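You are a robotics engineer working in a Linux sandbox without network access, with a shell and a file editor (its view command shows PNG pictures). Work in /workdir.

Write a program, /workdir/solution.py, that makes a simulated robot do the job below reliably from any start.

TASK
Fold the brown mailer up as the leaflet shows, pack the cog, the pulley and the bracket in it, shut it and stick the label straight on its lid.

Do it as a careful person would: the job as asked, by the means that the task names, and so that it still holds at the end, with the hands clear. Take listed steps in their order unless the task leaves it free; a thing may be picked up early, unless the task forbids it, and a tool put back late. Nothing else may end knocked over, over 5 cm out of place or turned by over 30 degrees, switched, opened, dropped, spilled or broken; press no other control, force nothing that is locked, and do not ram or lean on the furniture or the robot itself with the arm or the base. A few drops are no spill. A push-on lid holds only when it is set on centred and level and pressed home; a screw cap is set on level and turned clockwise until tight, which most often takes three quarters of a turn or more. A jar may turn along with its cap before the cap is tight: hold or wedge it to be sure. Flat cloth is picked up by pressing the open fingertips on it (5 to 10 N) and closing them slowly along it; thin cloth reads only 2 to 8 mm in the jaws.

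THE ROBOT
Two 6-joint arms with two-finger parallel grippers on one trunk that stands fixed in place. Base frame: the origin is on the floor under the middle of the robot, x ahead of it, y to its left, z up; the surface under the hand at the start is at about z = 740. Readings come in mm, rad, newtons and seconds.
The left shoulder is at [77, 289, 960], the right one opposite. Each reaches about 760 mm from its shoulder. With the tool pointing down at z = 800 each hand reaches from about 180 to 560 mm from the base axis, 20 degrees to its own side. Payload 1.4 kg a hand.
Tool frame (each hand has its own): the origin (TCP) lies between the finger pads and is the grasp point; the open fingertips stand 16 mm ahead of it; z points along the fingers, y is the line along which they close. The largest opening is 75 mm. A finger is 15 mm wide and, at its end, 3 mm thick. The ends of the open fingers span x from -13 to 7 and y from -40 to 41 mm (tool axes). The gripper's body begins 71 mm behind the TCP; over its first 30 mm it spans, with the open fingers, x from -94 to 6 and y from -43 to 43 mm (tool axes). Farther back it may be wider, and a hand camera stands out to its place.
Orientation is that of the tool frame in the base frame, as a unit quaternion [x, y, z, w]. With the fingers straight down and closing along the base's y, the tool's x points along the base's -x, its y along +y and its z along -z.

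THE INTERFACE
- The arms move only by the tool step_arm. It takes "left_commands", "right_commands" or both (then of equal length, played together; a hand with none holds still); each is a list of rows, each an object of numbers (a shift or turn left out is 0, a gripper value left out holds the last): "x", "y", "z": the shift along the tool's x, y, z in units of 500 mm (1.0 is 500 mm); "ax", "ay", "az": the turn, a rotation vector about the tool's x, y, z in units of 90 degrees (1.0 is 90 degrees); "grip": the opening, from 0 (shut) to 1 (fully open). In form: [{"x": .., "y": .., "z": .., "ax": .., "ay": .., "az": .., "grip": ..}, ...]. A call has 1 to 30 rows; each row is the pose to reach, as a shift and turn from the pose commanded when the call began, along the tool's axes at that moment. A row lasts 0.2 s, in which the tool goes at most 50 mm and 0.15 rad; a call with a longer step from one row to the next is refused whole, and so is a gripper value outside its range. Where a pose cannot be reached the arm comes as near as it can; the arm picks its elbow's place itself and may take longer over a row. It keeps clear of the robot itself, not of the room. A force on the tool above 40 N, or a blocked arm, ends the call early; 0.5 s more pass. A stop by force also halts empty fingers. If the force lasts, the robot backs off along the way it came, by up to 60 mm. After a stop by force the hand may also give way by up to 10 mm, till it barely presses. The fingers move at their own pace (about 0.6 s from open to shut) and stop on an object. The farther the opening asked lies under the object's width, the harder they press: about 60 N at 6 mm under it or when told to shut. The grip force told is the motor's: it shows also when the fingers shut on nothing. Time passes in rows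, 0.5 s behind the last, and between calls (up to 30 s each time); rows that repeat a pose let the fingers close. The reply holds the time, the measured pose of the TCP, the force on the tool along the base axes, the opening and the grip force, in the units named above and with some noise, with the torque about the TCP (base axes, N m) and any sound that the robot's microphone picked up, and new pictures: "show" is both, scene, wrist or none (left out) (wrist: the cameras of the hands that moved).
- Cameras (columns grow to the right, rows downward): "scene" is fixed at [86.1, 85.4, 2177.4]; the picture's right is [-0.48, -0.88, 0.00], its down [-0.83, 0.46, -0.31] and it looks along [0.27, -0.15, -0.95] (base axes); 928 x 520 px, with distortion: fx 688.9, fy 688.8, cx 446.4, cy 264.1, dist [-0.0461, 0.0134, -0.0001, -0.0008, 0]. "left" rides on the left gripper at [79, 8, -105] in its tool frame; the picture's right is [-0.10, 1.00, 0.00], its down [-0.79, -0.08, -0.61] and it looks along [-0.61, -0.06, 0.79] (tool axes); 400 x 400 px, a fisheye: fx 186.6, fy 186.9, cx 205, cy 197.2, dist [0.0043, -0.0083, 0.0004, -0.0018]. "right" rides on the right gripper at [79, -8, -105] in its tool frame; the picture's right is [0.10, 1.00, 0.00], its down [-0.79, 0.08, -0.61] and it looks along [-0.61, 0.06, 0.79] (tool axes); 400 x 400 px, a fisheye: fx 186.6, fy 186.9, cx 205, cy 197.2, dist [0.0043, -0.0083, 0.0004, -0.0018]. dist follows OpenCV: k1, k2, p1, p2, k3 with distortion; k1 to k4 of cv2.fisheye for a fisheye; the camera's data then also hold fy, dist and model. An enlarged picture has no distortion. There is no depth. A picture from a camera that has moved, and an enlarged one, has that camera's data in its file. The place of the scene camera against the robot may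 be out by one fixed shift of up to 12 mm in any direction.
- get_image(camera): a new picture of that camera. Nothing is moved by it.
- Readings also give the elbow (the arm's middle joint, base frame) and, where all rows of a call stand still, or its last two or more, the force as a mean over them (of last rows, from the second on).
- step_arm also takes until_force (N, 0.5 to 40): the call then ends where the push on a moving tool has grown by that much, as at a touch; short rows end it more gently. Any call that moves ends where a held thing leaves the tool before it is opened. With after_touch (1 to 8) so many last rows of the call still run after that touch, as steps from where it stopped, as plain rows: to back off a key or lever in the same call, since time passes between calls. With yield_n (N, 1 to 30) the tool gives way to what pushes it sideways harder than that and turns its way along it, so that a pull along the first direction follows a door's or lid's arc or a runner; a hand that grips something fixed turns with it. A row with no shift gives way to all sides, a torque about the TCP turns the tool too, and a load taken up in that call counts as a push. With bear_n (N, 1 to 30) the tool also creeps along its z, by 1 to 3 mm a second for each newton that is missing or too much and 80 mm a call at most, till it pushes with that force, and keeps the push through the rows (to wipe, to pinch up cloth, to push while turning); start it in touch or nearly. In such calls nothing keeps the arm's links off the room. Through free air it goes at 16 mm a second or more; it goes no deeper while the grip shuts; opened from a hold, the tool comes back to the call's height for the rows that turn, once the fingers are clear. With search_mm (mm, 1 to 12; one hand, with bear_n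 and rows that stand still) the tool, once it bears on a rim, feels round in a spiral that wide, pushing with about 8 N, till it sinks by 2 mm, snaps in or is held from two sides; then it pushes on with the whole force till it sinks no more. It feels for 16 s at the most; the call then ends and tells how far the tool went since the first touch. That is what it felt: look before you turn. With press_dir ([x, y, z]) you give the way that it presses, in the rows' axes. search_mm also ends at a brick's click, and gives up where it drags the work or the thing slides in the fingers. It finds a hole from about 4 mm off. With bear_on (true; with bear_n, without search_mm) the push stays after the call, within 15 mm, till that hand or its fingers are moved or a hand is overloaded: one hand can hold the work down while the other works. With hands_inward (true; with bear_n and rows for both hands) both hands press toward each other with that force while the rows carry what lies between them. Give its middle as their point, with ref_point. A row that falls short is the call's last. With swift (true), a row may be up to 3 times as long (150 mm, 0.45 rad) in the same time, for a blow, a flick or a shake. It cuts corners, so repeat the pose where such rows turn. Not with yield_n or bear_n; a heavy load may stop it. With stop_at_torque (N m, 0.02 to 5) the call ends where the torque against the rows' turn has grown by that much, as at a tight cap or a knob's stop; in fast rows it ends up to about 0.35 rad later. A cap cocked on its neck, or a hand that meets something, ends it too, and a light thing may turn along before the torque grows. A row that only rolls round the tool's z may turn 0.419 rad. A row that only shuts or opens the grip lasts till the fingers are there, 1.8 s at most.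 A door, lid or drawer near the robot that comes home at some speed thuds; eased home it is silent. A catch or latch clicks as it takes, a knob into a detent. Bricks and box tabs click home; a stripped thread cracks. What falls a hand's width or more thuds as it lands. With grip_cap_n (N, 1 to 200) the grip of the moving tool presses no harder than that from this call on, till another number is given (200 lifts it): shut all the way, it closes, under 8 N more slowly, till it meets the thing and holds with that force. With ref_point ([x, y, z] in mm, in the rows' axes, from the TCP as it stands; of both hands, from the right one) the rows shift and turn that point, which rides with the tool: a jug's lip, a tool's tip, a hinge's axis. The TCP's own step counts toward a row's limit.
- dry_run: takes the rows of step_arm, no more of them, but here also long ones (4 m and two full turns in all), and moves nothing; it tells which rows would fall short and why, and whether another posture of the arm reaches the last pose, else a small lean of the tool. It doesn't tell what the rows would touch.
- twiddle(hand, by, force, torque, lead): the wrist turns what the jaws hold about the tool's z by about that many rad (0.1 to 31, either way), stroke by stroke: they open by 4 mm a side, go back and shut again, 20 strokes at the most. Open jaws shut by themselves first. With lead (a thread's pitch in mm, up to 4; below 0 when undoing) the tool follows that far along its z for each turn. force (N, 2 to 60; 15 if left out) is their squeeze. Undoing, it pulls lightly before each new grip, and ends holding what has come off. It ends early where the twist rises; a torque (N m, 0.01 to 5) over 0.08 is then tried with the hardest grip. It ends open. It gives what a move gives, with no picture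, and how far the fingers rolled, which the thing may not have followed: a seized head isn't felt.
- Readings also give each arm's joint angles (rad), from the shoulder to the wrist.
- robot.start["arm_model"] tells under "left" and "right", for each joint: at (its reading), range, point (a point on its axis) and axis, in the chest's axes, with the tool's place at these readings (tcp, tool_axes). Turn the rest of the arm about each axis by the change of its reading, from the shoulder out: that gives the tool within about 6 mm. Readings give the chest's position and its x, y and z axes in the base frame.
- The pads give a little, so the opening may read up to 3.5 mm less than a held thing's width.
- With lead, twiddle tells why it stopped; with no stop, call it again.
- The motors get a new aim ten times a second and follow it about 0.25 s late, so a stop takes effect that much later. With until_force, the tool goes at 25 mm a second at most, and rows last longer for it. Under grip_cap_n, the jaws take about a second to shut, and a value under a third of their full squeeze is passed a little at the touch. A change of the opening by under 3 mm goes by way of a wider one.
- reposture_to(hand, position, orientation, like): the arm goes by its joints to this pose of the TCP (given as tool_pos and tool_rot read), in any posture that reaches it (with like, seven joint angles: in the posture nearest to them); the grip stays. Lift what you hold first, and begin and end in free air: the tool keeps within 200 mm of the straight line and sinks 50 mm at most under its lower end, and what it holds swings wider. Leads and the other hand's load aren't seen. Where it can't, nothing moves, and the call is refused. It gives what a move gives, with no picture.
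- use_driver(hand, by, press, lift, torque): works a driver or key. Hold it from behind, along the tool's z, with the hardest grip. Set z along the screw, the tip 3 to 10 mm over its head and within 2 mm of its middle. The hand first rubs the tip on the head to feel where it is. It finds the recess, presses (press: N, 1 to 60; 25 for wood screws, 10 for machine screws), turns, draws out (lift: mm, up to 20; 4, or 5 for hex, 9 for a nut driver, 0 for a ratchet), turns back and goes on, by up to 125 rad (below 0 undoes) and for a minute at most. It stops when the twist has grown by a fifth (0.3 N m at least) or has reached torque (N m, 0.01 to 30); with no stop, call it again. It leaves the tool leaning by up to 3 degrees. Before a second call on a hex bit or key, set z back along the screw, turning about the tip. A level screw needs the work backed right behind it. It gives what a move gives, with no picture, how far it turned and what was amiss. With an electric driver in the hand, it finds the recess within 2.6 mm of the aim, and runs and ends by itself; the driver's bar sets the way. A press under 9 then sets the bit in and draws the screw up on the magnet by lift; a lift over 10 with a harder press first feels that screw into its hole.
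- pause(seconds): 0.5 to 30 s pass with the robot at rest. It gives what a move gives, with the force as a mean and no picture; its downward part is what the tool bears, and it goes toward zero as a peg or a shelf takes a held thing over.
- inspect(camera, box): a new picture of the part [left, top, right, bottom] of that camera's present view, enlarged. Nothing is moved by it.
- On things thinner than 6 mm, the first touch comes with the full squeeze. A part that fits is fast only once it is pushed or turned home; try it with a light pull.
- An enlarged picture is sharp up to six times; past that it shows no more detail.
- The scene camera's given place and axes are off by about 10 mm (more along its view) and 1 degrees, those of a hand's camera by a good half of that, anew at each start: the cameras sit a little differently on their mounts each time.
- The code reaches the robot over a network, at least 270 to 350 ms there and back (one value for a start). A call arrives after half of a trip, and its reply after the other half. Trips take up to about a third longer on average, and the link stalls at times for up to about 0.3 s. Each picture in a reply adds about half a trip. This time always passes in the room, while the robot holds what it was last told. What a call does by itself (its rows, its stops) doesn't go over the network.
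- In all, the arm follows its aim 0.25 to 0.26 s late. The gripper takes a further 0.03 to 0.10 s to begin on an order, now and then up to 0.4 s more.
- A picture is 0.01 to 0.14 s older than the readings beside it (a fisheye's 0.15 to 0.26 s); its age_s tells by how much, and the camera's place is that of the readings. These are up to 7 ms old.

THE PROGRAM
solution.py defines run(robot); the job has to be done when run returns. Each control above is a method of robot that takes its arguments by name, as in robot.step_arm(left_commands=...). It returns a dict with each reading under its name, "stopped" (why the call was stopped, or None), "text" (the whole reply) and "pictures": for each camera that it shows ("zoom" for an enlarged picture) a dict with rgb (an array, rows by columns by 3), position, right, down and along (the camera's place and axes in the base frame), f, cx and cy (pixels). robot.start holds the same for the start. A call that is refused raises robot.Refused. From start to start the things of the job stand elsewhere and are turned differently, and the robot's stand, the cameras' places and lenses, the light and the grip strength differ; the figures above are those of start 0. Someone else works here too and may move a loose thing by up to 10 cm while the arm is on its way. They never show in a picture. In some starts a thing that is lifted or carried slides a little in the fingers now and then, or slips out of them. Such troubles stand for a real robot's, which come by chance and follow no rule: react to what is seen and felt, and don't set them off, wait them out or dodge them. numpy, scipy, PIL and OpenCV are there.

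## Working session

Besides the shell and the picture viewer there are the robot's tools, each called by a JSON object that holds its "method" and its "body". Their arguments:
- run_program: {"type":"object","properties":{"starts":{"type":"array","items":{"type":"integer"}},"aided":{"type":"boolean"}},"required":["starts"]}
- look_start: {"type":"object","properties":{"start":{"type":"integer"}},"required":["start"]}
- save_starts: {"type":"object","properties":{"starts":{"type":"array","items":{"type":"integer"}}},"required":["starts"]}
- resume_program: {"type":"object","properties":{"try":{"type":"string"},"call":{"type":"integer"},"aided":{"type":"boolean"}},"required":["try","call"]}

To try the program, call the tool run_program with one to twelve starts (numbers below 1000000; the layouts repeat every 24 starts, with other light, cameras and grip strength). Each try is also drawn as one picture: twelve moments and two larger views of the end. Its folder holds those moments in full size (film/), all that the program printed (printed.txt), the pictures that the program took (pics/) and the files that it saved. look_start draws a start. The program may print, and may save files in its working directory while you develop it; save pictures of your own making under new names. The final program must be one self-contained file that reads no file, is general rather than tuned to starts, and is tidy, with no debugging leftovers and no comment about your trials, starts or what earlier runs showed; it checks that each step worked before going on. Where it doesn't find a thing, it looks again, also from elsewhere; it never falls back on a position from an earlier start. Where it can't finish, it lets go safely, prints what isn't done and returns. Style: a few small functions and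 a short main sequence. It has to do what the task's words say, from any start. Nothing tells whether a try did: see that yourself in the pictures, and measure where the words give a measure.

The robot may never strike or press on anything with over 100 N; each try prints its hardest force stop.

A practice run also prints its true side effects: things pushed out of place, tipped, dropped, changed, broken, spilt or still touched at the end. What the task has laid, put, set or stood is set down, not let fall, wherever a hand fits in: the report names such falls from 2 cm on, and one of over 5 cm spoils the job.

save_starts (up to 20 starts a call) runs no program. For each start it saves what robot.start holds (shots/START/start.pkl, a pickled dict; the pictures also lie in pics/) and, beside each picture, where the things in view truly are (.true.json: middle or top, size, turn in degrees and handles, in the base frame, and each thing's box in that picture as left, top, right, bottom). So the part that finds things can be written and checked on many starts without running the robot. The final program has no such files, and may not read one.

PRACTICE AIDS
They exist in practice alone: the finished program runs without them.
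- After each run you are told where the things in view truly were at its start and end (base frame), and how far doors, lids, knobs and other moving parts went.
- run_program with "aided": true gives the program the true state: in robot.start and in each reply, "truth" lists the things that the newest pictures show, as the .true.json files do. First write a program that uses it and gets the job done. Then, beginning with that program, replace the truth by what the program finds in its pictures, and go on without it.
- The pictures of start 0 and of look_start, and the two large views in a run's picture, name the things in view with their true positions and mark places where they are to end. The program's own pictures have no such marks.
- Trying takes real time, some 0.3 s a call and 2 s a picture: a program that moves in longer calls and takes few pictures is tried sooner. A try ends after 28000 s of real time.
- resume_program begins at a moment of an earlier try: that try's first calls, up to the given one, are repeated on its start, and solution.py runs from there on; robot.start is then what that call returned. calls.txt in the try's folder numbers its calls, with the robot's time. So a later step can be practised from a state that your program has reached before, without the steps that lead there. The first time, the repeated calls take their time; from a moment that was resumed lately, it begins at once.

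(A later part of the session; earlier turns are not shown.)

```bash
cd /workdir; ls; wc -l dev/*.py; cat dev/shut.py
```

```text
build.py
chk.py
ct.sh
dev
dev_c10a
dev_c11a
dev_c11b
dev_c6
dev_c8a
dev_c9a
dry.sh
e_front.py
feas.py
fl.sh
last.sh
lay.py
lg.sh
lk.py
mo.py
mont.sh
ov.py
pics
runs
shots
sm.sh
solution.py
start0
sub.py
t1.py
t10.py
t11.py
t12.py
t13.py
t14.py
t15.py
t16.py
t17.py
t18.py
t19.py
t2.py
t20.py
t21.py
t22.py
t23.py
t24.py
t25.py
t26.py
t27.py
t28.py
t29.py
t3.py
t30.py
t31.py
t32.py
t33.py
t34.py
t35.py
t36.py
t37.py
t38.py
t39.py
t4.py
t40.py
t41.py
t42.py
t43.py
t44.py
t45.py
t46.py
t47.py
t48.py
t5.py
t50.py
t51.py
t52.py
t53.py
t54.py
t55.py
t56.py
t57.py
t58.py
t59.py
t6.py
t60.py
t61.py
t62.py
t63.py
t64.py
t7.py
t8.py
t9.py
tile.py
v
   266 dev/arm.py
   100 dev/box.py
   120 dev/calib.py
   189 dev/cam.py
    61 dev/dbg.py
    48 dev/design.py
    38 dev/dry.py
   114 dev/exp.py
   179 dev/fold.py
   148 dev/kin.py
    76 dev/lab.py
   170 dev/label.py
   112 dev/main.py
   211 dev/parts.py
    53 dev/shape.py
   138 dev/shut.py
   324 dev/steps.py
   169 dev/steps_old1.py
    85 dev/table.py
  2601 total
from steps import *

# ---------------------------------------------------------------- shutting the lid
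HINGE = vec(0, 54.5, 69.4)
LID = TUCK_FOLD - LID_FOLD


def swung(lid, tuck=0.0):
    """How the upright lid, or its tuck flap, moves as their creases bend."""
    return shift(0, np.interp(lid, (0, 15), (0, -4)), 0) @ about(HINGE, EX, lid) @ about(HINGE + LID * EZ, EX, tuck)


def steady(box, hand):
    """Bear on the top of a side wall from outside, clear of the lid's way."""
    pose = about(vec(88, 5, 71), EY, 45) @ posture((88, 5, 71), -90, 10, 0, (6, 4.5, 0))
    box.move(hand, Step(shift(70, -30, 50) @ pose, 9), shift(20, 0, 5) @ pose)
    box.move(hand, shift(0, 0, 3) @ pose, Step(), Step(), Step(pose, None, -9 * EZ), speed=40)
    stayed = box.has_stayed()
    if not stayed:
        box.release(hand)
    return stayed


def fold_tuck(box, hand):
    """Bend the tuck flap while pushing toward the hinge, so that the lid does not bend instead. Tells whether it stays."""
    first, spot = max(0, box.folds['tuck'] - 10), HINGE + (42, 1.4, LID + 42)
    def at(a, opening=None, push=0.0):
        lid = np.interp(a, (30, 88, 100), (-2, -6, 2))
        touch = pointing(spot, 180, 22, 0, (6, -(opening or 2) / 2, 0))
        pose = swung(lid, a) @ about(spot, EX, min(0, 76 - a - lid)) @ touch
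        return Step(pose, opening, push * unit((HINGE - 8 * EY - apply(swung(lid, a), spot)) * (0, 1, 1)))
    start, away = at(first).pose, shift(100, -40, 0) @ at(0).pose @ frame(turn(EX, 15))
    box.move(hand, Step(away, 50), shift(55, 0, 10) @ start, start, *SHUT)
    box.expect(check=0)
    box.move(hand, *(at(a, None, np.interp(a, (40, 82), (0, 5))) for a in sweep(first, 82)), speed=80)
    box.peek('tuck', hand, (0, 50, 150))
    for a0, a1 in ((85, 105), (105, 116)):
        box.move(hand, *(at(a, np.interp(a, (85, 122), (4, 30)), 5) for a in sweep(a0, a1)), speed=60)
        box.peek('tuck', hand, (0, 50, 150))
    box.move(hand, *(at(a, 40) for a in sweep(110, 70, 20)), shift(70, 0, 5) @ at(70, 40).pose, away)
    box.expect(check=1)
    return box.is_bent('tuck', 62, 40, ABOVE, hand)


def fold_wing(box, hand):
    """Push a wing round with one finger and pinch it against the lid. The lid gives way, so the finger's arc runs ahead."""
    def at(x, y, opening=62):
        tip = HINGE + (WING_FOLD + x, 2 + y, 45)
        return Step(pointing(tip, np.interp(x, (-20, 60), (180, 155)), 25, 0, (0, opening / 2, 0)), opening)
    c = (-hand.side * 70, 50, 120)  #D
    for give in (6, 14, 0):
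        way = [arc(-give * np.interp(a, (-20, 20, 70, 145), (0, 1, 1, 0)) * EY, 46, a, EX, -EY) for a in sweep(-20, 120)]
        box.move(hand, Step(shift(0, 0, 70) @ at(90, 25).pose, 62), at(85, 25), at(42, 25))
        box.move(hand, *(at(x, y) for x, y, _ in way), speed=80)
        box.peek('wing', hand, c)
        box.move(hand, at(-35, -22, 30), at(-38, -9, 11), Step(), Step(), speed=60)
        box.peek('wing', hand, c)
        box.move(hand, at(-30, -35, 45), at(0, -45), at(30, -35), shift(0, 0, 60) @ at(90, -35).pose)
        if box.is_bent(hand.name + ' wing', 90, 72, hand):
            return
        box.look()
    raise Failed(f'the {hand.name} wing does not fold')


def astride(lid, depth, opening, tilt, push=0.0, pull=0.0, slack=0.0):
    """The rear finger on the lid, this deep below its end, and the other before the tuck flap. The hand pushes toward the
    hinge and pulls round it."""
    rear = apply(swung(lid), HINGE + (15 if tilt > 20 or lid < 70 else 25, 1.4 + slack, LID - depth))
    pose = about(rear, EX, tilt) @ posture(rear, 0, 30, 0, (6, -opening / 2, 0))
    return Step(pose, opening, swung(lid)[:3, :3] @ (0, 0.3 * push - pull, -push))


def tuck_in(box, hand):
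    """Squeeze the tuck flap under the lid and swing both down. Tells whether the flap went in behind the front wall."""
    a = max(0, box.folds['lid'] - 5)
    start = astride(a, -42, 54, min(a, 40), slack=20)
    box.move(hand, Step(shift(100, -40, 10) @ start.pose, 54), shift(0, 0, 15) @ start.pose)
    box.expect(check=0)
    box.move(hand, start, *(astride(a, depth, opening, min(a, 40), push, 0, slack) for depth, opening, push, slack
                            in ((-15, 54, 2.5, 18), (5, 54, 3.5, 14), (22, 50, 4, 8), (28, 44, 3, 0))), speed=50)
    box.peek('squeezed', hand, (0, 0, 100), tuck=110)
    swing = ((20, 30, 41, 12, 2, 1.5), (45, 32, 39, 28, 1, 2.5), (66, 34, 38, 40, 0, 3), (76, 34, 38, 28, 0, 3.3))
    box.move(hand, *(astride(*way) for way in swing if way[0] > a), speed=50)
    box.peek('in', hand, (0, 0, 100), lid=76)
    note('tucked', (hand.pose - hand.goal)[:3, 3], hand.opening, box.S.changes() if hasattr(box, 'S') else '')  #D
    if hand.pose[2, 3] < hand.goal[2, 3] + 14:
        return True
    box.move(hand, astride(45, 30, 50, 28), astride(-15, 25, 50, 0), astride(0, 20, OPEN, 0, slack=6),
             astride(0, -60, OPEN, 0, slack=6), speed=80)
    return False


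def press_lid(box, hand):
    """Lift the front finger over the front wall, press the lid home and draw the wall up to it."""
    box.move(hand, astride(78, 32, 40, 4, 0, 3.3), astride(80, 20, 50, 4, 0, 3), speed=50)
    box.peek('over', hand, (0, 0, 100))
    box.move(hand, astride(88, 20, 50, 20, 0, 3), astride(88, 20, 16, 20, 0, 3), Step(), Step(), speed=40)
    box.peek('drawn', hand, (0, 0, 100))
    box.move(hand, astride(88, 20, 50, 20, 0, 3), astride(90, 20, 50, 20, 0, 5), speed=40)
    box.peek('pressed', hand, (0, 0, 100))
    box.move(hand, astride(88, 20, 50, 20), shift(0, 0, 50) @ astride(88, 20, 50, 20).pose, speed=40)


def beside(box, hand):
    box.rig.jump(hand, box.pose @ for_hand(hand, posture((220, -20, 150), -90, 15)))


def fold_flaps(box):
    left, right = box.rig.hands
    for hand in box.rig.hands:
        beside(box, hand)
    box.look()
    for hand, helper in ((right, left), (left, right)):
        hold_front(box, helper, box.table.upright, 85, 11)
        box.look()
        if hand is right:
            repeat('the tuck flap does not fold', fold_tuck, box, hand)
        fold_wing(box, hand)
        leave_front(box, helper)
    box.look()


def shut_lid(box):
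    left, right = box.rig.hands
    box.folds['lid'] = 0.0
    for _ in attempts('the lid does not stay shut'):
        repeat('the box does not stay put', steady, box, right)
        tucked = box.folds['lid'] > 68 or tuck_in(box, left)
        if tucked:
            press_lid(box, left)
        box.move(left, posture((200, 0, 220), -45, 20))
        box.release(right, 30)
        box.move(right, Step(posture((170, -60, 90), -30, 20), OPEN))
        box.look(right, lid=90 if tucked else 10, tuck=90 if tucked else 60)
        if box.folds['back'] + box.folds['lid'] > 174:
            break
    for hand in box.rig.hands:
        rise(box.rig, hand)
```

```bash
cd /workdir; cat dev/fold.py; cat dev/main.py; cat dev/lab.py
```

```text
from calib import *

# ---------------------------------------------------------------- handling the mailer
def arc(centre, radius, degrees, start, toward=EZ):
    return vec(*centre) + radius * (np.cos(np.radians(degrees)) * start + np.sin(np.radians(degrees)) * toward)


def sweep(first, last, step=10.0):
    return np.linspace(first, last, int(abs(last - first) / step) + 2)


def folded(panels, points, folds):
    frames = np.array(list(panel_frames(folds).values()))[panels]
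    return np.einsum('nij,nj->ni', frames[:, :3, :3], points) + frames[:, :3, 3]


def visible_edges(eye, folds):
    """Points on the cut edges and sharp creases that an eye (box frame) sees: their panels, and their places and
    directions on the flat blank."""
    names, edges = list(PANELS) + ['nothing'], []
    for i, (name, (points, outward)) in enumerate(RIMS.items()):
        creases = {PANELS[name][0]: name, **{child: child for child in folds if PANELS[child][0] == name}}
        sharp = [abs(folds.get(creases.get(names[j]), 90)) > 45 for j in panel_at(points + outward)]
        edges += [(np.full(sum(sharp), i), points[sharp] + z * EZ, np.cross(EZ, outward[sharp])) for z in (0, CARD)]
    panels, points, along = map(np.concatenate, zip(*edges))
    places, seen = folded(panels, points, folds), np.ones(len(points), bool)
    for i, T in enumerate(panel_frames(folds).values()):
        start = apply(inverse(T), places)
        rays = unit(apply(inverse(T), eye) - start)
        for z in (0, CARD):
            way = (z - start[:, 2:]) / rays[:, 2:]
            seen &= (way[:, 0] < 2) | (panel_at(start + way * rays) != i)
    return panels[seen], points[seen], along[seen]


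def climb(strengths, slopes, x, tries):
    """The change of x (in standard deviations) that shifts most edge points, at these slopes, onto strong places."""
    random, rows, middle = np.random.default_rng(0), np.arange(len(slopes)), strengths.shape[1] // 2
    steps = np.vstack([0 * x, random.normal(size=(tries - 1, len(x))) - x])
    ways = np.vstack([np.eye(len(x)), np.linalg.svd(slopes, full_matrices=False)[2]])
    for span, blur in ((2.5, 5), (1.5, 3), (0.4, 1.5)):
        near = np.max([np.roll(strengths, d, 1) * np.exp(-0.5 * (d / blur) ** 2) for d in range(-12, 13)], 0)
        for way in ways:
            options = steps[:, None] + span * np.linspace(-1, 1, 15)[:, None] * np.abs(np.linspace(-1, 1, 15))[:, None] * way
            cells = np.clip(2 * options @ slopes.T + middle + 0.5, 0, 2 * middle).astype(int)
            scores = near[rows, cells].sum(-1) - 1.2 * np.sum((x + options) ** 2, -1)
            steps = options[np.arange(tries), scores.argmax(1)]
    return steps[scores.max(1).argmax()]


class Tracker:
    """Fits the mailer's edges to one picture."""

    def __init__(self, view):
        self.view, self.light = view, np.log(cv2.GaussianBlur(view.rgb, (0, 0), 0.7) + 25)
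        warmth = view.chroma().sum(-1)
        grey = cv2.morphologyEx(np.uint8(warmth < 0.45 * np.percentile(warmth, 70)), cv2.MORPH_OPEN, np.ones((4, 4)))
        self.arms = np.float32(cv2.dilate(grey, np.ones((9, 9))))

    def profiles(self, pose, folds, reach):
        """The edge points that should show, the picture's direction across each, how like an edge the picture is at
        each half pixel that way, and which points no arm hides."""
        panels, points, along = visible_edges(apply(inverse(pose), self.view.pose[:3, 3]), folds)
        places, ahead = (apply(pose, folded(panels, p, folds)) for p in (points, points + along))
        at, normals = across(self.view, places, ahead - places)
        lines = at[:, None] + normals[:, None] * np.arange(-reach, reach + 0.1, 0.5)[:, None]
        light = sum(sample(self.light, lines + d * normals[:, None, ::-1] * (1, -1)) for d in range(-3, 4)) / 7
        change = np.linalg.norm(np.gradient(light, axis=1), axis=2)
        change -= cv2.morphologyEx(change, cv2.MORPH_OPEN, np.ones((1, 13)))
        clear = (sample(self.arms, lines) < 0.5) & self.view.holds(lines)
        return panels, points, normals, clear * change ** 2 / (change ** 2 + 0.025 ** 2), clear[:, 2 * reach]

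    def evidence(self, pose, folds):
        """How many edge points show where they should, and how many are missing."""
        *_, strengths, clear = self.profiles(pose, folds, 7)
        shown = strengths[:, 10:19].max(1) > 0.4
        return vec(np.sum(clear & shown), np.sum(clear & ~shown))

    def fit(self, pose, folds, bent):
        def state(x):
            angles = {name: folds[name] + d * (10 if name in bent else 4) for name, d in zip(folds, x[3:])}
            return pose @ planar(*x[:3] * (6, 6, 3)), angles
        def pixels(x):
            at, angles = state(x)
            return self.view.project(apply(at, folded(panels, points, angles)))
        x = np.zeros(3 + len(folds))
        for tries in (12, 4, 1):
            panels, points, normals, strengths, _ = self.profiles(*state(x), 50)
            moves = np.array([pixels(x + 0.1 * d) for d in np.eye(len(x))]) - pixels(x)
            x = x + climb(strengths, np.sum(moves * normals, -1).T / 0.1, x, tries)
        return state(x)

    def find(self, pose, folds, bent):
        """The pose and folds that fit best, where the bent creases may be far from the given angles.
        Also gives the share of edge points that then show."""
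        expected = folds
        pose, folds = self.fit(pose, folds, bent)
        for name in bent:
            def rating(angle):
                return self.evidence(pose, {**folds, name: angle}) @ (1, -1) - abs(angle - expected[name]) / 6
            angles = folds[name] + np.arange(-90, 41, 5 if 'ear' in name else 3)
            angle = max(angles[angles > (-40 if 'ear' in name else -5)], key=rating, default=0.0)
            if abs(angle - folds[name]) > 8:
                pose, folds = self.fit(pose, {**folds, name: angle}, bent)
        shown, missing = self.evidence(pose, folds)
        return pose, folds, shown / (shown + missing + 15)


ABOVE = None        # the scene camera, where a hand may be named for its camera


class Mailer:
    """The mailer as it was last seen: its pose and the angles of its creases. Moves the hands in its frame."""

    def __init__(self, rig):
        self.rig, self.table, self.pose, self.folds = rig, None, None, dict.fromkeys(list(PANELS)[1:], 0.0)

    def path(self, hand, steps):
        """Steps given for the right hand in the box frame, as this hand has to take them."""
        axes = self.pose[:3, :3] * (-hand.side, 1, 1)
        maps = (lambda pose: self.pose @ for_hand(hand, pose), float, lambda push: axes @ push,
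                lambda part: vec(1, -hand.side, 1) * part)
        steps = [step if isinstance(step, Step) else Step(step) for step in steps]
        return [Step(*(None if value is None else to_hand(value) for to_hand, value in zip(maps, step))) for step in steps]

    def move(self, hand, *steps, **options):
        return self.rig.move(hand, *self.path(hand, steps), **options)

    def move_both(self, paths, **options):
        return self.rig.move_both({hand: self.path(hand, steps) for hand, steps in paths.items()}, **options)

    def press(self, hand, pose, grip, force, height=25):
        self.move(hand, Step(frame(p=height * EZ) @ pose, grip))
        self.move(hand, pose, Step(push=-force * EZ), speed=60)

    def release(self, hand, height=40):
        self.rig.move(hand, Step(push=FREE), frame(p=height * EZ) @ hand.goal, speed=100)

    def look(self, hand=ABOVE, **expected):
        """Find the mailer and the angles of its creases again, from above or with a hand's camera.
        The creases named have been bent to about the given angles."""
        def track(camera, pose):
            near = surroundings(pose, self.folds, 40)
            view = self.rig.hand_view(camera, near) if camera else self.rig.scene_view(near)
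            return Tracker(view).find(pose, self.folds, bent)
        bent = {name.replace('_', ' '): angle for name, angle in expected.items()}
        self.folds.update(bent)
        fits = [track(hand, self.pose)]
        if fits[0][2] < 0.68:
            fits.append(track(ABOVE, self.search()))
        for other in self.rig.hands:
            pose, _, share = max(fits, key=lambda fit: fit[2])
            if share <= 0.55 and other is not hand and other.faces(pose):
                fits.append(track(other, pose))
                note('extra look', share, fits[-1][2])  #D
        pose, folds, share = max(fits, key=lambda fit: fit[2])
        self.seen = share  #D
        require(share > (0.42 if is_near(pose, self.pose) else 0.55), 'the mailer is not to be seen as it should be')
        self.pose, self.folds = pose, folds

    def search(self):
        """Where the mailer's shape best covers the card that shows from above, well round its last place."""
        view = self.rig.scene_view(surroundings(self.pose, self.folds, 130))
        chart = Chart(view, self.pose, 480, 3)
        return chart.match(chart.of(card_map(view, self.pose)), faces_of(self.folds), self.pose, range(-48, 49, 3), 2e-4)[0]

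    def has_stayed(self):
        """Look again, and tell whether the mailer is still where it was thought to be."""
        before = self.pose
        self.look()
        return is_near(self.pose, before)

    def is_bent(self, name, angle, least, *cameras):
        """Whether a crease that was bent to this angle shows at least so much to one of these cameras."""
        for camera in cameras:
            self.look(camera, **{name: angle})
            if self.folds[name] > least:
                return True
        return False
from label import *

# ---------------------------------------------------------------- the job
def find_blank(rig):
    view, middle = rig.scene_view(), table_pose(470, 0)
    chart = Chart(view, middle, 500, 5)
    blank, mean = chart.match(chart.of(card_map(view, middle)), faces_of({}), middle, range(0, 360, 3))
    require(mean > 0.6, 'the flat mailer is not to be seen')
    return blank


def measure(box, count):
    for _ in attempts('the flat mailer cannot be measured'):
        try:
            box.pose = calibrate(box.rig, find_blank(box.rig), count)
            note('G', box.pose)  #D
            return
        except Failed as trouble:
            note(trouble)  #D
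            print(f'Looking again: {trouble}.')


def survey(box):
    rig = box.rig
    for hand in rig.hands:
        park(rig, hand)
    measure(box, 6)
    box.table = Table(rig.scene_view(), box.pose, find_parts(rig, PARTS).values(), find_label(rig))
    note('table', box.table.front, box.table.left, box.table.flat[:2, 3], box.table.upright[:2, 3])  #D


def lay_out(box):
    """Clear the parts out of the way and slide the flat blank to where both hands reach it well."""
    make_ready(box.rig, list(PARTS), box.table)
    bring_blank(box, box.table.flat)
    for hand in box.rig.hands:
        rise(box.rig, hand)
    measure(box, len(VIEWPOINTS))
    make_ready(box.rig, list(PARTS), box.table)


def crease_walls(box):
    for hand in box.rig.hands:
        beside(box, hand)
    box.folds = dict.fromkeys(box.folds, 0.0)
    box.look()
    start_walls(box)
    carry(box, box.rig.left, box.table.upright)
    box.look()


def raise_walls(box):
    repeat('the front wall does not stay up', overbend_front, box)
    repeat('the back wall does not stay up', overbend_back, box)
    leave_handle(box, box.rig.left)
    box.move(box.rig.left, posture((200, -20, 130), -90, 20))
    box.look()


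def right_side(box):
    make_side(box, box.rig.right, box.rig.left)
    box.look(front=86, back=88)


def left_side(box):
    make_side(box, box.rig.left, box.rig.right)
    box.look(front=88, back=88)
    seat_side(box, box.rig.right)
    for hand in box.rig.hands:
        rise(box.rig, hand)


def let_go(rig):
    """Set down what the hands hold, open them and take them out of the way."""
    for hand in rig.hands:
        try:
            rig.move(hand, Step(push=FREE), speed=60)
            if hand.opening > hand.grip + 4:
                low = shift(0, 0, min(0, TABLE + 8 - hand.goal[2, 3])) @ hand.goal
                rig.move(hand, low, speed=40, loose=False, until_force=6)
            rig.move(hand, Step(grip=min(OPEN, hand.opening + 20)), Step(), Step())
            rig.move(hand, hand.goal @ shift(0, 0, -70), speed=60)
            rise(rig, hand)
        except (Failed, rig.robot.Refused) as trouble:
            print(f'The {hand.name} hand stays where it is: {trouble}.')


JOB = (
    (survey, 'finding the things'),
    (lay_out, 'laying the flat mailer ready'),
    (crease_walls, 'creasing the front and back walls'),
    (raise_walls, 'standing them up'),
    (right_side, 'rolling and locking the right wall'),
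    (left_side, 'rolling and locking the left wall'),
    (pack, 'packing the cog, the bracket and the pulley'),
    (fold_flaps, 'folding the flaps of the lid'),
    (shut_lid, 'shutting the lid'),
    (stick_label, 'sticking the label on'),
)


def run(robot):
    box = Mailer(Rig(robot))
    for i, (step, _) in enumerate(JOB):
        try:
            step(box)
        except (Failed, robot.Refused) as trouble:
            let_go(box.rig)
            print(f'Stopped because {trouble}. Not done: {"; ".join(what for _, what in JOB[i:])}.')
            return
    print('The mailer is folded, packed, shut and labelled.')
PHASES = [step for step, _ in JOB]  #D
from shape import *
from main import *
from exp import body_gap,table_gap,both_gaps,offset
import traceback,time
def fmt(a):
    if isinstance(a,(float,np.floating)): return f'{a:.2f}'.rstrip('0').rstrip('.') if abs(a)<10 else f'{a:.0f}'
    if isinstance(a,(tuple,list,np.ndarray)): return '('+' '.join(fmt(round(x,1) if isinstance(x,float) else x) for x in a)+')'
    return str(a)
ab=lambda k:''.join(w[0] for w in k.split()).upper() if ' ' in k else k
class Box(Mailer):
    G=np.eye(4);PEEK=False
    def expect(s,**k): pass
    def fine(s,side): pass
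    def peek(s,tag,hand=None,c=(0,0,0),part=(0,0,0),**k):
        if not s.PEEK: return
        s.rig.scene_view(apply(s.pose,vec(*c)+130*np.array([(-1,-1,0),(1,1,0),(-1,1,0),(1,-1,0)])))
        if not hand: return s.S.log(' .',tag,s.S.changes())
        I=np.diag([-hand.side,1,1,1])@inverse(s.pose);f=lambda v:' '.join(f'{x:.0f}' for x in v);o=vec(*part)*(1,-hand.side,1)
        s.S.log(' .',tag,f(apply(I@hand.goal,o)),'|',f(apply(I@hand.pose,o)),'| F',f(I[:3,:3]@hand.force),'|',hand.opening,s.S.changes())
    def look(s,*a,**k):
        import inspect
        who=[f.function for f in inspect.stack(0)[1:] if f.function not in('is_bent','has_stayed')][0]+('*' if a and a[0] else '');prior=(s.pose,dict(s.folds),k)
        try: super().look(*a,**k)
        finally:
            e='';T=None
            if any(t['name']=='brown mailer' for t in s.S.truth):
                T=s.G@true_box(s.S.truth,False);d=xyyaw(inverse(T)@s.pose);tf=true_folds(s.S.truth)
                e=('ERR '+fmt(d) if np.abs(d).max()>1.6 else '')+''.join(f' !{ab(n)}{s.folds[n]-v:+.0f}' for n,v in tf.items() if abs(s.folds[n]-v)>(5 if n in('front','back','lid') else 12))
            s.S.log(who,s.S.changes() if T is not None else fmt(xyyaw(s.pose))+' '+' '.join(f'{ab(n)}={v:.0f}' for n,v in s.folds.items() if abs(v-prior[1][n])>2.5),e,fmt(s.seen) if s.seen<.75 else '')
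            v=s.rig.last;rgb=v.rgb;v.rgb=cv2.imencode('.png',np.uint8(rgb))[1];pickle.dump((who,v,prior,T,dict(s.S.folds),s.pose,s.folds),open(f'look{s.S.n}.pkl','wb'));v.rgb=rgb
class SpyRig(Rig):
    def view(s,*a):
        s.last=super().view(*a);return s.last
def runner(first='survey',last='stick_label',state=None,peek=(),extra=None):
    def run(robot):
        n0=int(re.findall(r'state(\d+)',state)[0]) if state else 0
        S=Spy(robot,n0)
        if state:
            box,job,S.folds=pickle.load(open(state,'rb'));box.rig.robot=S;S.changes();box.table=job.get('table') or box.table
            for h in box.rig.hands:
                if not hasattr(h,'lens'): h.lens=View(S.get_image(camera=h.name)['pictures'][h.name])
        else: box,job=Box(SpyRig(S)),{}
        box.S=S
        def tell(*a):
            if a[0]=='G':
                if S.truth: box.G=a[1]@inverse(true_box(S.truth));S.log('G',fmt(xyyaw(a[1])-xyyaw(true_box(S.truth))))
            elif a[0]=='found':
                t=[t for t in S.truth if t['name']==a[1]];d=wrap(xyyaw(inverse(box.G)@a[2])-[*t[0]['centre'][:2],t[0]['yaw']])[:2+(a[1] in('bracket','label'))] if t else xyyaw(a[2])
                if np.abs(d).max()>3 or a[3]<.65: S.log('found',a[1],fmt(d),fmt(a[3]))
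            else: S.log(*map(fmt,a))
        NOTES[0]=tell;names=[p.__name__ for p in PHASES];t0=time.time()
        try:
            for p in ([extra] if extra else PHASES[names.index(first):names.index(last)+1]):
                box.PEEK=p.__name__ in peek;S.stops=0;p(box)
                box.S=box.rig.robot=box.rig.last=None;pickle.dump((box,job,S.folds),open(f'state{S.n}_{p.__name__}.pkl','wb'));box.S=box.rig.robot=S
                S.log('==',p.__name__)
        except Exception:
            S.log('FAIL',' '.join(re.sub(r'File ".*/(\w+).py", line (\d+), in',r'\1:\2',l.strip()) for l in traceback.format_exc().split('\n')[2:] if not l.startswith('    '))[-500:])
    return run
def resume(run,after,last=None,**k):
    import glob
    names=[p.__name__ for p in PHASES];first=names[min(names.index(after)+1,len(names)-1)]
    return runner(first,last or first,glob.glob(f'/workdir/runs/{run}/state*_{after}.pkl')[0],**k)
def load(run,phase):
    import glob
    return pickle.load(open(glob.glob(f'/workdir/runs/{run}/state*_{phase}.pkl')[0],'rb'))[:2]
def picture(run,n):
    """the picture of call n"""
    import glob
    t=open(f'/workdir/runs/{run}/full.txt').read();calls=[int(c) for c in re.findall(r'^#(\d+) (?:inspect|get_image)',t,re.M)]
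    fs=sorted(glob.glob(f'/workdir/runs/{run}/pics/*.png'),key=lambda f:int(f.split('/')[-1].split('_')[0]))[-len(calls):];f=fs[calls.index(n)]
    return View({**json.load(open(f[:-3]+'json')),'rgb':cv2.imread(f)[...,::-1]})
def angles(run,n,hand):
    t=open(f'/workdir/runs/{run}/full.txt').read()+f'\n#{n+1} ';t=t[:t.index(f'\n#{n+1} ')]
    g=lambda k:eval(re.findall(hand.name+'_'+k+r': ([^\n]*)',t)[-1])
    hand.read({f'{hand.name}_{k}':g(k) for k in('tool_rot','tool_pos','joint angles','opening','ft_force')})
```

```bash
cd /workdir; cat dev/parts.py
```

```text
from fold import *

# ---------------------------------------------------------------- the parts
def circle(radius, centre=(0, 0)):
    return np.array([arc((*centre, 0), radius, a, EX, EY)[:2] for a in range(0, 360, 12)])


def prism(outline, height):
    return [raised(outline, z) for z in range(0, height + 1, 2)]


class Part(NamedTuple):
    """Its shape in slices, its colour (the logarithms of red to green and of green to blue) and its place along the box."""
    slices: list
    colour: tuple
    place: float


PARTS = {
    'cog': Part(prism(circle(20.5), 16), (0.7, -1.1), -51),
    'bracket': Part(prism(vec((-22, -16), (22, -16), (22, -10), (-16, -10), (-16, 16), (-22, 16)), 16)
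                    + prism(vec((-16, -10), (10, -10), (-16, 11)), 4), (-1.2, 0.17), 51),
    'pulley': Part(prism(circle(18.5), 16), (0.4, 2.2), 0),
}
PARTS_AREA = table_pose(490, 230)
PAD = (0.5, 0, -6)      # where the fingers hold a part (fingertip frame)
PACKING_PITCH = 40
HULL = np.array([(x, y * w, z) for z, back, w in ((0, -6, 38), (-20, -22, 43), (-50, -48, 55), (-75, -94, 62))
                 for x in (6, back) for y in (-1, 1)] + [(97, y, z) for y in (-20, 20) for z in (-116, -140)], float)


def spot_part(view, name, near, radius, least=0.4, swing=180):
    """The pose of a part that the view shows within radius of a pose, or None."""
    part, chart = PARTS[name], Chart(view, near @ shift(0, 0, 8), radius, max(1.0, radius / 200))
    chroma = view.chroma()
    along = chroma @ unit(part.colour)
    coloured = (along > 0.52 * np.linalg.norm(part.colour)) & (along > 0.96 * np.linalg.norm(chroma, axis=-1))
    score = chart.of(np.where(coloured, 1.0, -0.3 * (view.rgb.max(-1) > 70)))
    pose, mean = chart.match(score, part.slices, near, range(-swing, swing + 1, 4) if name == 'bracket' else [0])
    spot_part.mean = mean  #D
    return pose if mean > least else None


def find_part(rig, name, overview):
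    """Look closely at where a part shows from above or, if it does not, search for it with the hands' cameras."""
    pose = spot_part(overview, name, PARTS_AREA, 380, 0.08)
    if pose is not None:
        pose = spot_part(rig.scene_view(apply(pose, raised(circle(70)))), name, pose, 60)
    for hand, x, y in ((rig.left, 330, 420), (rig.left, 480, 300), (rig.left, 330, 220), (rig.right, 400, -300)):
        if pose is None:
            rig.jump(hand, posture((x, y, TABLE + 260), 180, 10))
            pose = spot_part(rig.hand_view(hand), name, table_pose(x + 100, y), 260)
            park(rig, hand)
    require(pose is not None, f'the {name} is nowhere to be seen')
    note('found', name, pose, spot_part.mean)  #D
    return pose


def find_parts(rig, names):
    overview = rig.scene_view(apply(PARTS_AREA, raised(circle(390))))
    return {name: find_part(rig, name, overview) for name in names}


def grasps(name, pitches):
    """Ways to take a part: the fingertips' pose in its frame, and its width there."""
    if name == 'bracket':
        ways = [((0, -13, 10), heading, 44) for heading in (-90, 90)]
        ways += [(point, along + back + askew, 6) for point, along in (((9, -13, 13), 0), ((-19, 4, 13), 90))
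                 for back in (0, 180) for askew in (-40, -20, 0, 20, 40) if len(pitches) > 1]
    else:
        ways = [((0, 0, 10), heading, np.ptp(PARTS[name].slices[0]) + 2) for heading in range(0, 360, 15)]
    return [(posture(point, heading, pitch, 0, PAD), width) for point, heading, width in ways for pitch in pitches
            if pitch < 39 + point[2]]


def ease(hand, pose, others):
    """How freely the hand takes this pose at the table between other parts: 1 with ease, under 0 not at all."""
    hull = apply(pose, HULL)
    gaps = [np.maximum(hull[:, 0] - 162, hull[:, 2] - 860).min()]
    gaps += [np.maximum(np.linalg.norm(hull[:, :2] - T[:2, 3], axis=1) - 26, hull[:, 2] - TABLE - 18).min() for T in others]
    return min(1.0, min(gaps) / 20, solve_arm(hand.name, pose)[1] / 0.25) if min(gaps) > -25 else -9.0


def best_grasp(hand, name, pose, others, pitches):
    """The easiest way to take the part: its ease, the fingertips' pose in the part's frame, and the width there."""
    homeward = unit(vec(60, 300 * hand.side, TABLE) - pose[:3, 3])
    def rated(grasp, width):
        T = pose @ grasp
        askew = (0.5 * abs(grasp[0, 1] * grasp[1, 1]) + 0.2 * (grasp[1, 3] > 0)) * (name == 'bracket')
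        awkward = 0.1 * (1 - np.cross(EZ, T[:3, 1]) @ homeward + abs(T[2, 2] + 0.8))
        return ease(hand, T, others) - awkward - askew, grasp, width
    ways = [way for way in grasps(name, pitches) if (pose @ way[0])[:3, 0] @ homeward > -0.4]
    return max((rated(*way) for way in ways), key=lambda way: way[0])


def pick(rig, hand, name, places, pitches):
    """Take a part, with a last look from close by. Gives the fingertips' pose in its frame, or None if it is not held."""
    others = [pose for other, pose in places.items() if other != name]
    _, grasp, width = best_grasp(hand, name, places[name], others, pitches)
    opening, hover = min(OPEN, width + 28), shift(0, 0, 65) @ places[name] @ grasp @ shift(0, 0, -60)
    rig.move(hand, Step(grip=opening))
    rig.jump(hand, hover)
    for depth in (0, 5, 10):
        seen = spot_part(rig.hand_view(hand, apply(places[name], raised(circle(60), 8))), name, places[name], 70, swing=12)
        note('close look', name, None if seen is None else ((inverse(places[name]) @ seen)[:2, 3], yaw_of(inverse(places[name]) @ seen)), spot_part.mean)  #D
        if seen is None or distance(seen, places[name]) > 20:
            break
        pose = shift(0, 0, -depth / 2) @ seen @ grasp @ shift(0, 0, depth / 2)
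        rig.move(hand, shift(0, 0, 25) @ pose, shift(0, 0, 8) @ pose, pose, Step(), *SHUT, Step(), speed=100)
        note('grasped', hand.opening, width)  #D
        held = max(1.5, width - 7) < hand.opening < max(20, width + 5)
        if held and rig.move(hand, shift(0, 0, 35 + depth) @ pose, speed=70, loose=False):
            return grasp
        rig.move(hand, Step(grip=opening), Step(), shift(0, 0, 35) @ pose, hover)
    rise(rig, hand)
    return None


def rise(rig, hand):
    rig.move(hand, Step(push=FREE), shift(0, 0, max(0, TABLE + 130 - hand.goal[2, 3])) @ hand.goal)
    park(rig, hand)


def is_ready(hand, name, places, table):
    """Whether the part lies out of the mailer's way, and so that it can be taken for packing."""
    others = [pose for other, pose in places.items() if other != name]
    return table.is_aside(places[name], 34) and best_grasp(hand, name, places[name], others, [PACKING_PITCH])[0] > 0.4


def put_aside(rig, hand, name, places, table):
    """Move a part to the nearest place where it is ready for packing."""
    others = [pose for other, pose in places.items() if other != name]
    grasp = pick(rig, hand, name, places, (-10, 5, 20, 30, PACKING_PITCH, 47, 51))
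    if grasp is None:
        return
    def laid(x, y):
        heading = np.degrees(np.arctan2(300 * hand.side - y, 60 - x))
        return table_pose(x, y, heading - yaw_of(grasp))
    def cost(pose):
        crowding = sum(max(0, 85 - distance(pose, other)) for other in others)
        fit = min(ease(hand, pose @ grasp, others), best_grasp(hand, name, pose, others, [PACKING_PITCH])[0])
        return distance(pose, places[name]) / 600 + crowding / 20 - 2 * fit
    spots = [laid(x, y) for x in range(380, 641, 40) for y in range(340, 561, 35) if table.is_aside(table_pose(x, y), 46)]
    if name == 'bracket' and grasp[0, 3] > 7:
        spots = [spot @ planar(0, 0, yaw) for spot in spots for yaw in (-65, 65)]
    first, last = places[name], min(spots, key=cost, default=places[name])
    swing = yaw_of(last @ grasp) % 360 - yaw_of(first @ grasp) % 360
    way = [shift(*t * (last - first)[:3, 3] + 35 * EZ) @ first @ planar(0, 0, t * swing) @ grasp for t in (0.33, 0.67, 1)]
    note('aside', name, first[:2, 3], last[:2, 3], swing)  #D
    if rig.move(hand, *way, speed=120, loose=False):
        rig.move(hand, last @ grasp, Step(push=-1.5 * EZ), speed=25, loose=False)
    rig.move(hand, Step(grip=min(OPEN, hand.opening + 20), push=FREE), Step(), Step())
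    rise(rig, hand)


def make_ready(rig, names, table, only=None):
    """Bring the parts (or only one of them) out of the mailer's way and within easy reach. Gives their poses."""
    for _ in range(4 * len(names)):
        places = find_parts(rig, names)
        waiting = [name for name in names if only in (None, name) and not is_ready(rig.left, name, places, table)]
        if not waiting:
            return places
        put_aside(rig, rig.left, max(waiting, key=lambda name: places[name][1, 3]), places, table)
    raise Failed('the parts cannot be brought out of the way')


def lay_in(box, hand, x):
    """Carry the held part round the open lid and set it down on the floor of the box."""
    bank, opening = 18 * np.sign(x), hand.opening + 9
    pose = posture((x, 7 if x else 11, 13 + 0.35 * abs(bank)), -90, PACKING_PITCH if x else 38, bank, PAD)
    way = [shift(*p) @ pose for p in ((235 - x, -40, 110), (0, -45, 110), (-0.25 * x, -15, 70), (-0.12 * x, -3, 28))]
    down = [shift(0, 0, z) @ pose for z in (10, 5, 0)] + [Step(push=-EZ), Step(push=-2 * EZ)]
    if box.rig.move(hand, shift(0, 0, 40) @ hand.goal, *box.path(hand, way[:1]), speed=120, loose=False):
        box.look()
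        box.move(hand, *way, *down, speed=70, loose=False)
        back = [T for T in way[::-1] if T[2, 3] > hand.goal[2, 3] - TABLE - 10]
        box.move(hand, Step(grip=opening, push=FREE), Step(), Step(), *back, speed=80)
    rise(box.rig, hand)


def is_packed(box, name):
    """Whether the part shows inside the box, from above or else to the left hand's camera."""
    rig, floor = box.rig, box.pose @ shift(0, 0, CARD)
    def shows(view):
        pose = spot_part(view, name, floor, 100)
        note('packed?', name, None if pose is None else (inverse(floor) @ pose)[:2, 3], spot_part.mean)  #D
        return pose is not None and np.all(np.abs((inverse(floor) @ pose)[:2, 3]) < (80, 45))
    inside = apply(floor, raised(circle(120)))
    if shows(rig.scene_view(inside)):
        return True
    aloft = posture((150, -50, 160), 0)
    rig.jump(rig.left, box.pose @ for_hand(rig.left, aloft))
    box.move(rig.left, Step(posture((-40, -32, 115), 0), OPEN))
    view = rig.hand_view(rig.left, inside)
    box.move(rig.left, aloft)
    park(rig, rig.left)
    return shows(view)


def pack(box):
    rig, names = box.rig, list(PARTS)
    for _ in range(5 * len(PARTS)):
        box.look()
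        places = make_ready(rig, names, box.table, names[0])
        if pick(rig, rig.left, names[0], places, [PACKING_PITCH]) is not None:
            lay_in(box, rig.left, PARTS[names[0]].place)
            box.look()
            names = names[1:] if is_packed(box, names[0]) else names
        if not names:
            return
    raise Failed(f'the {names[0]} does not get into the box')
```

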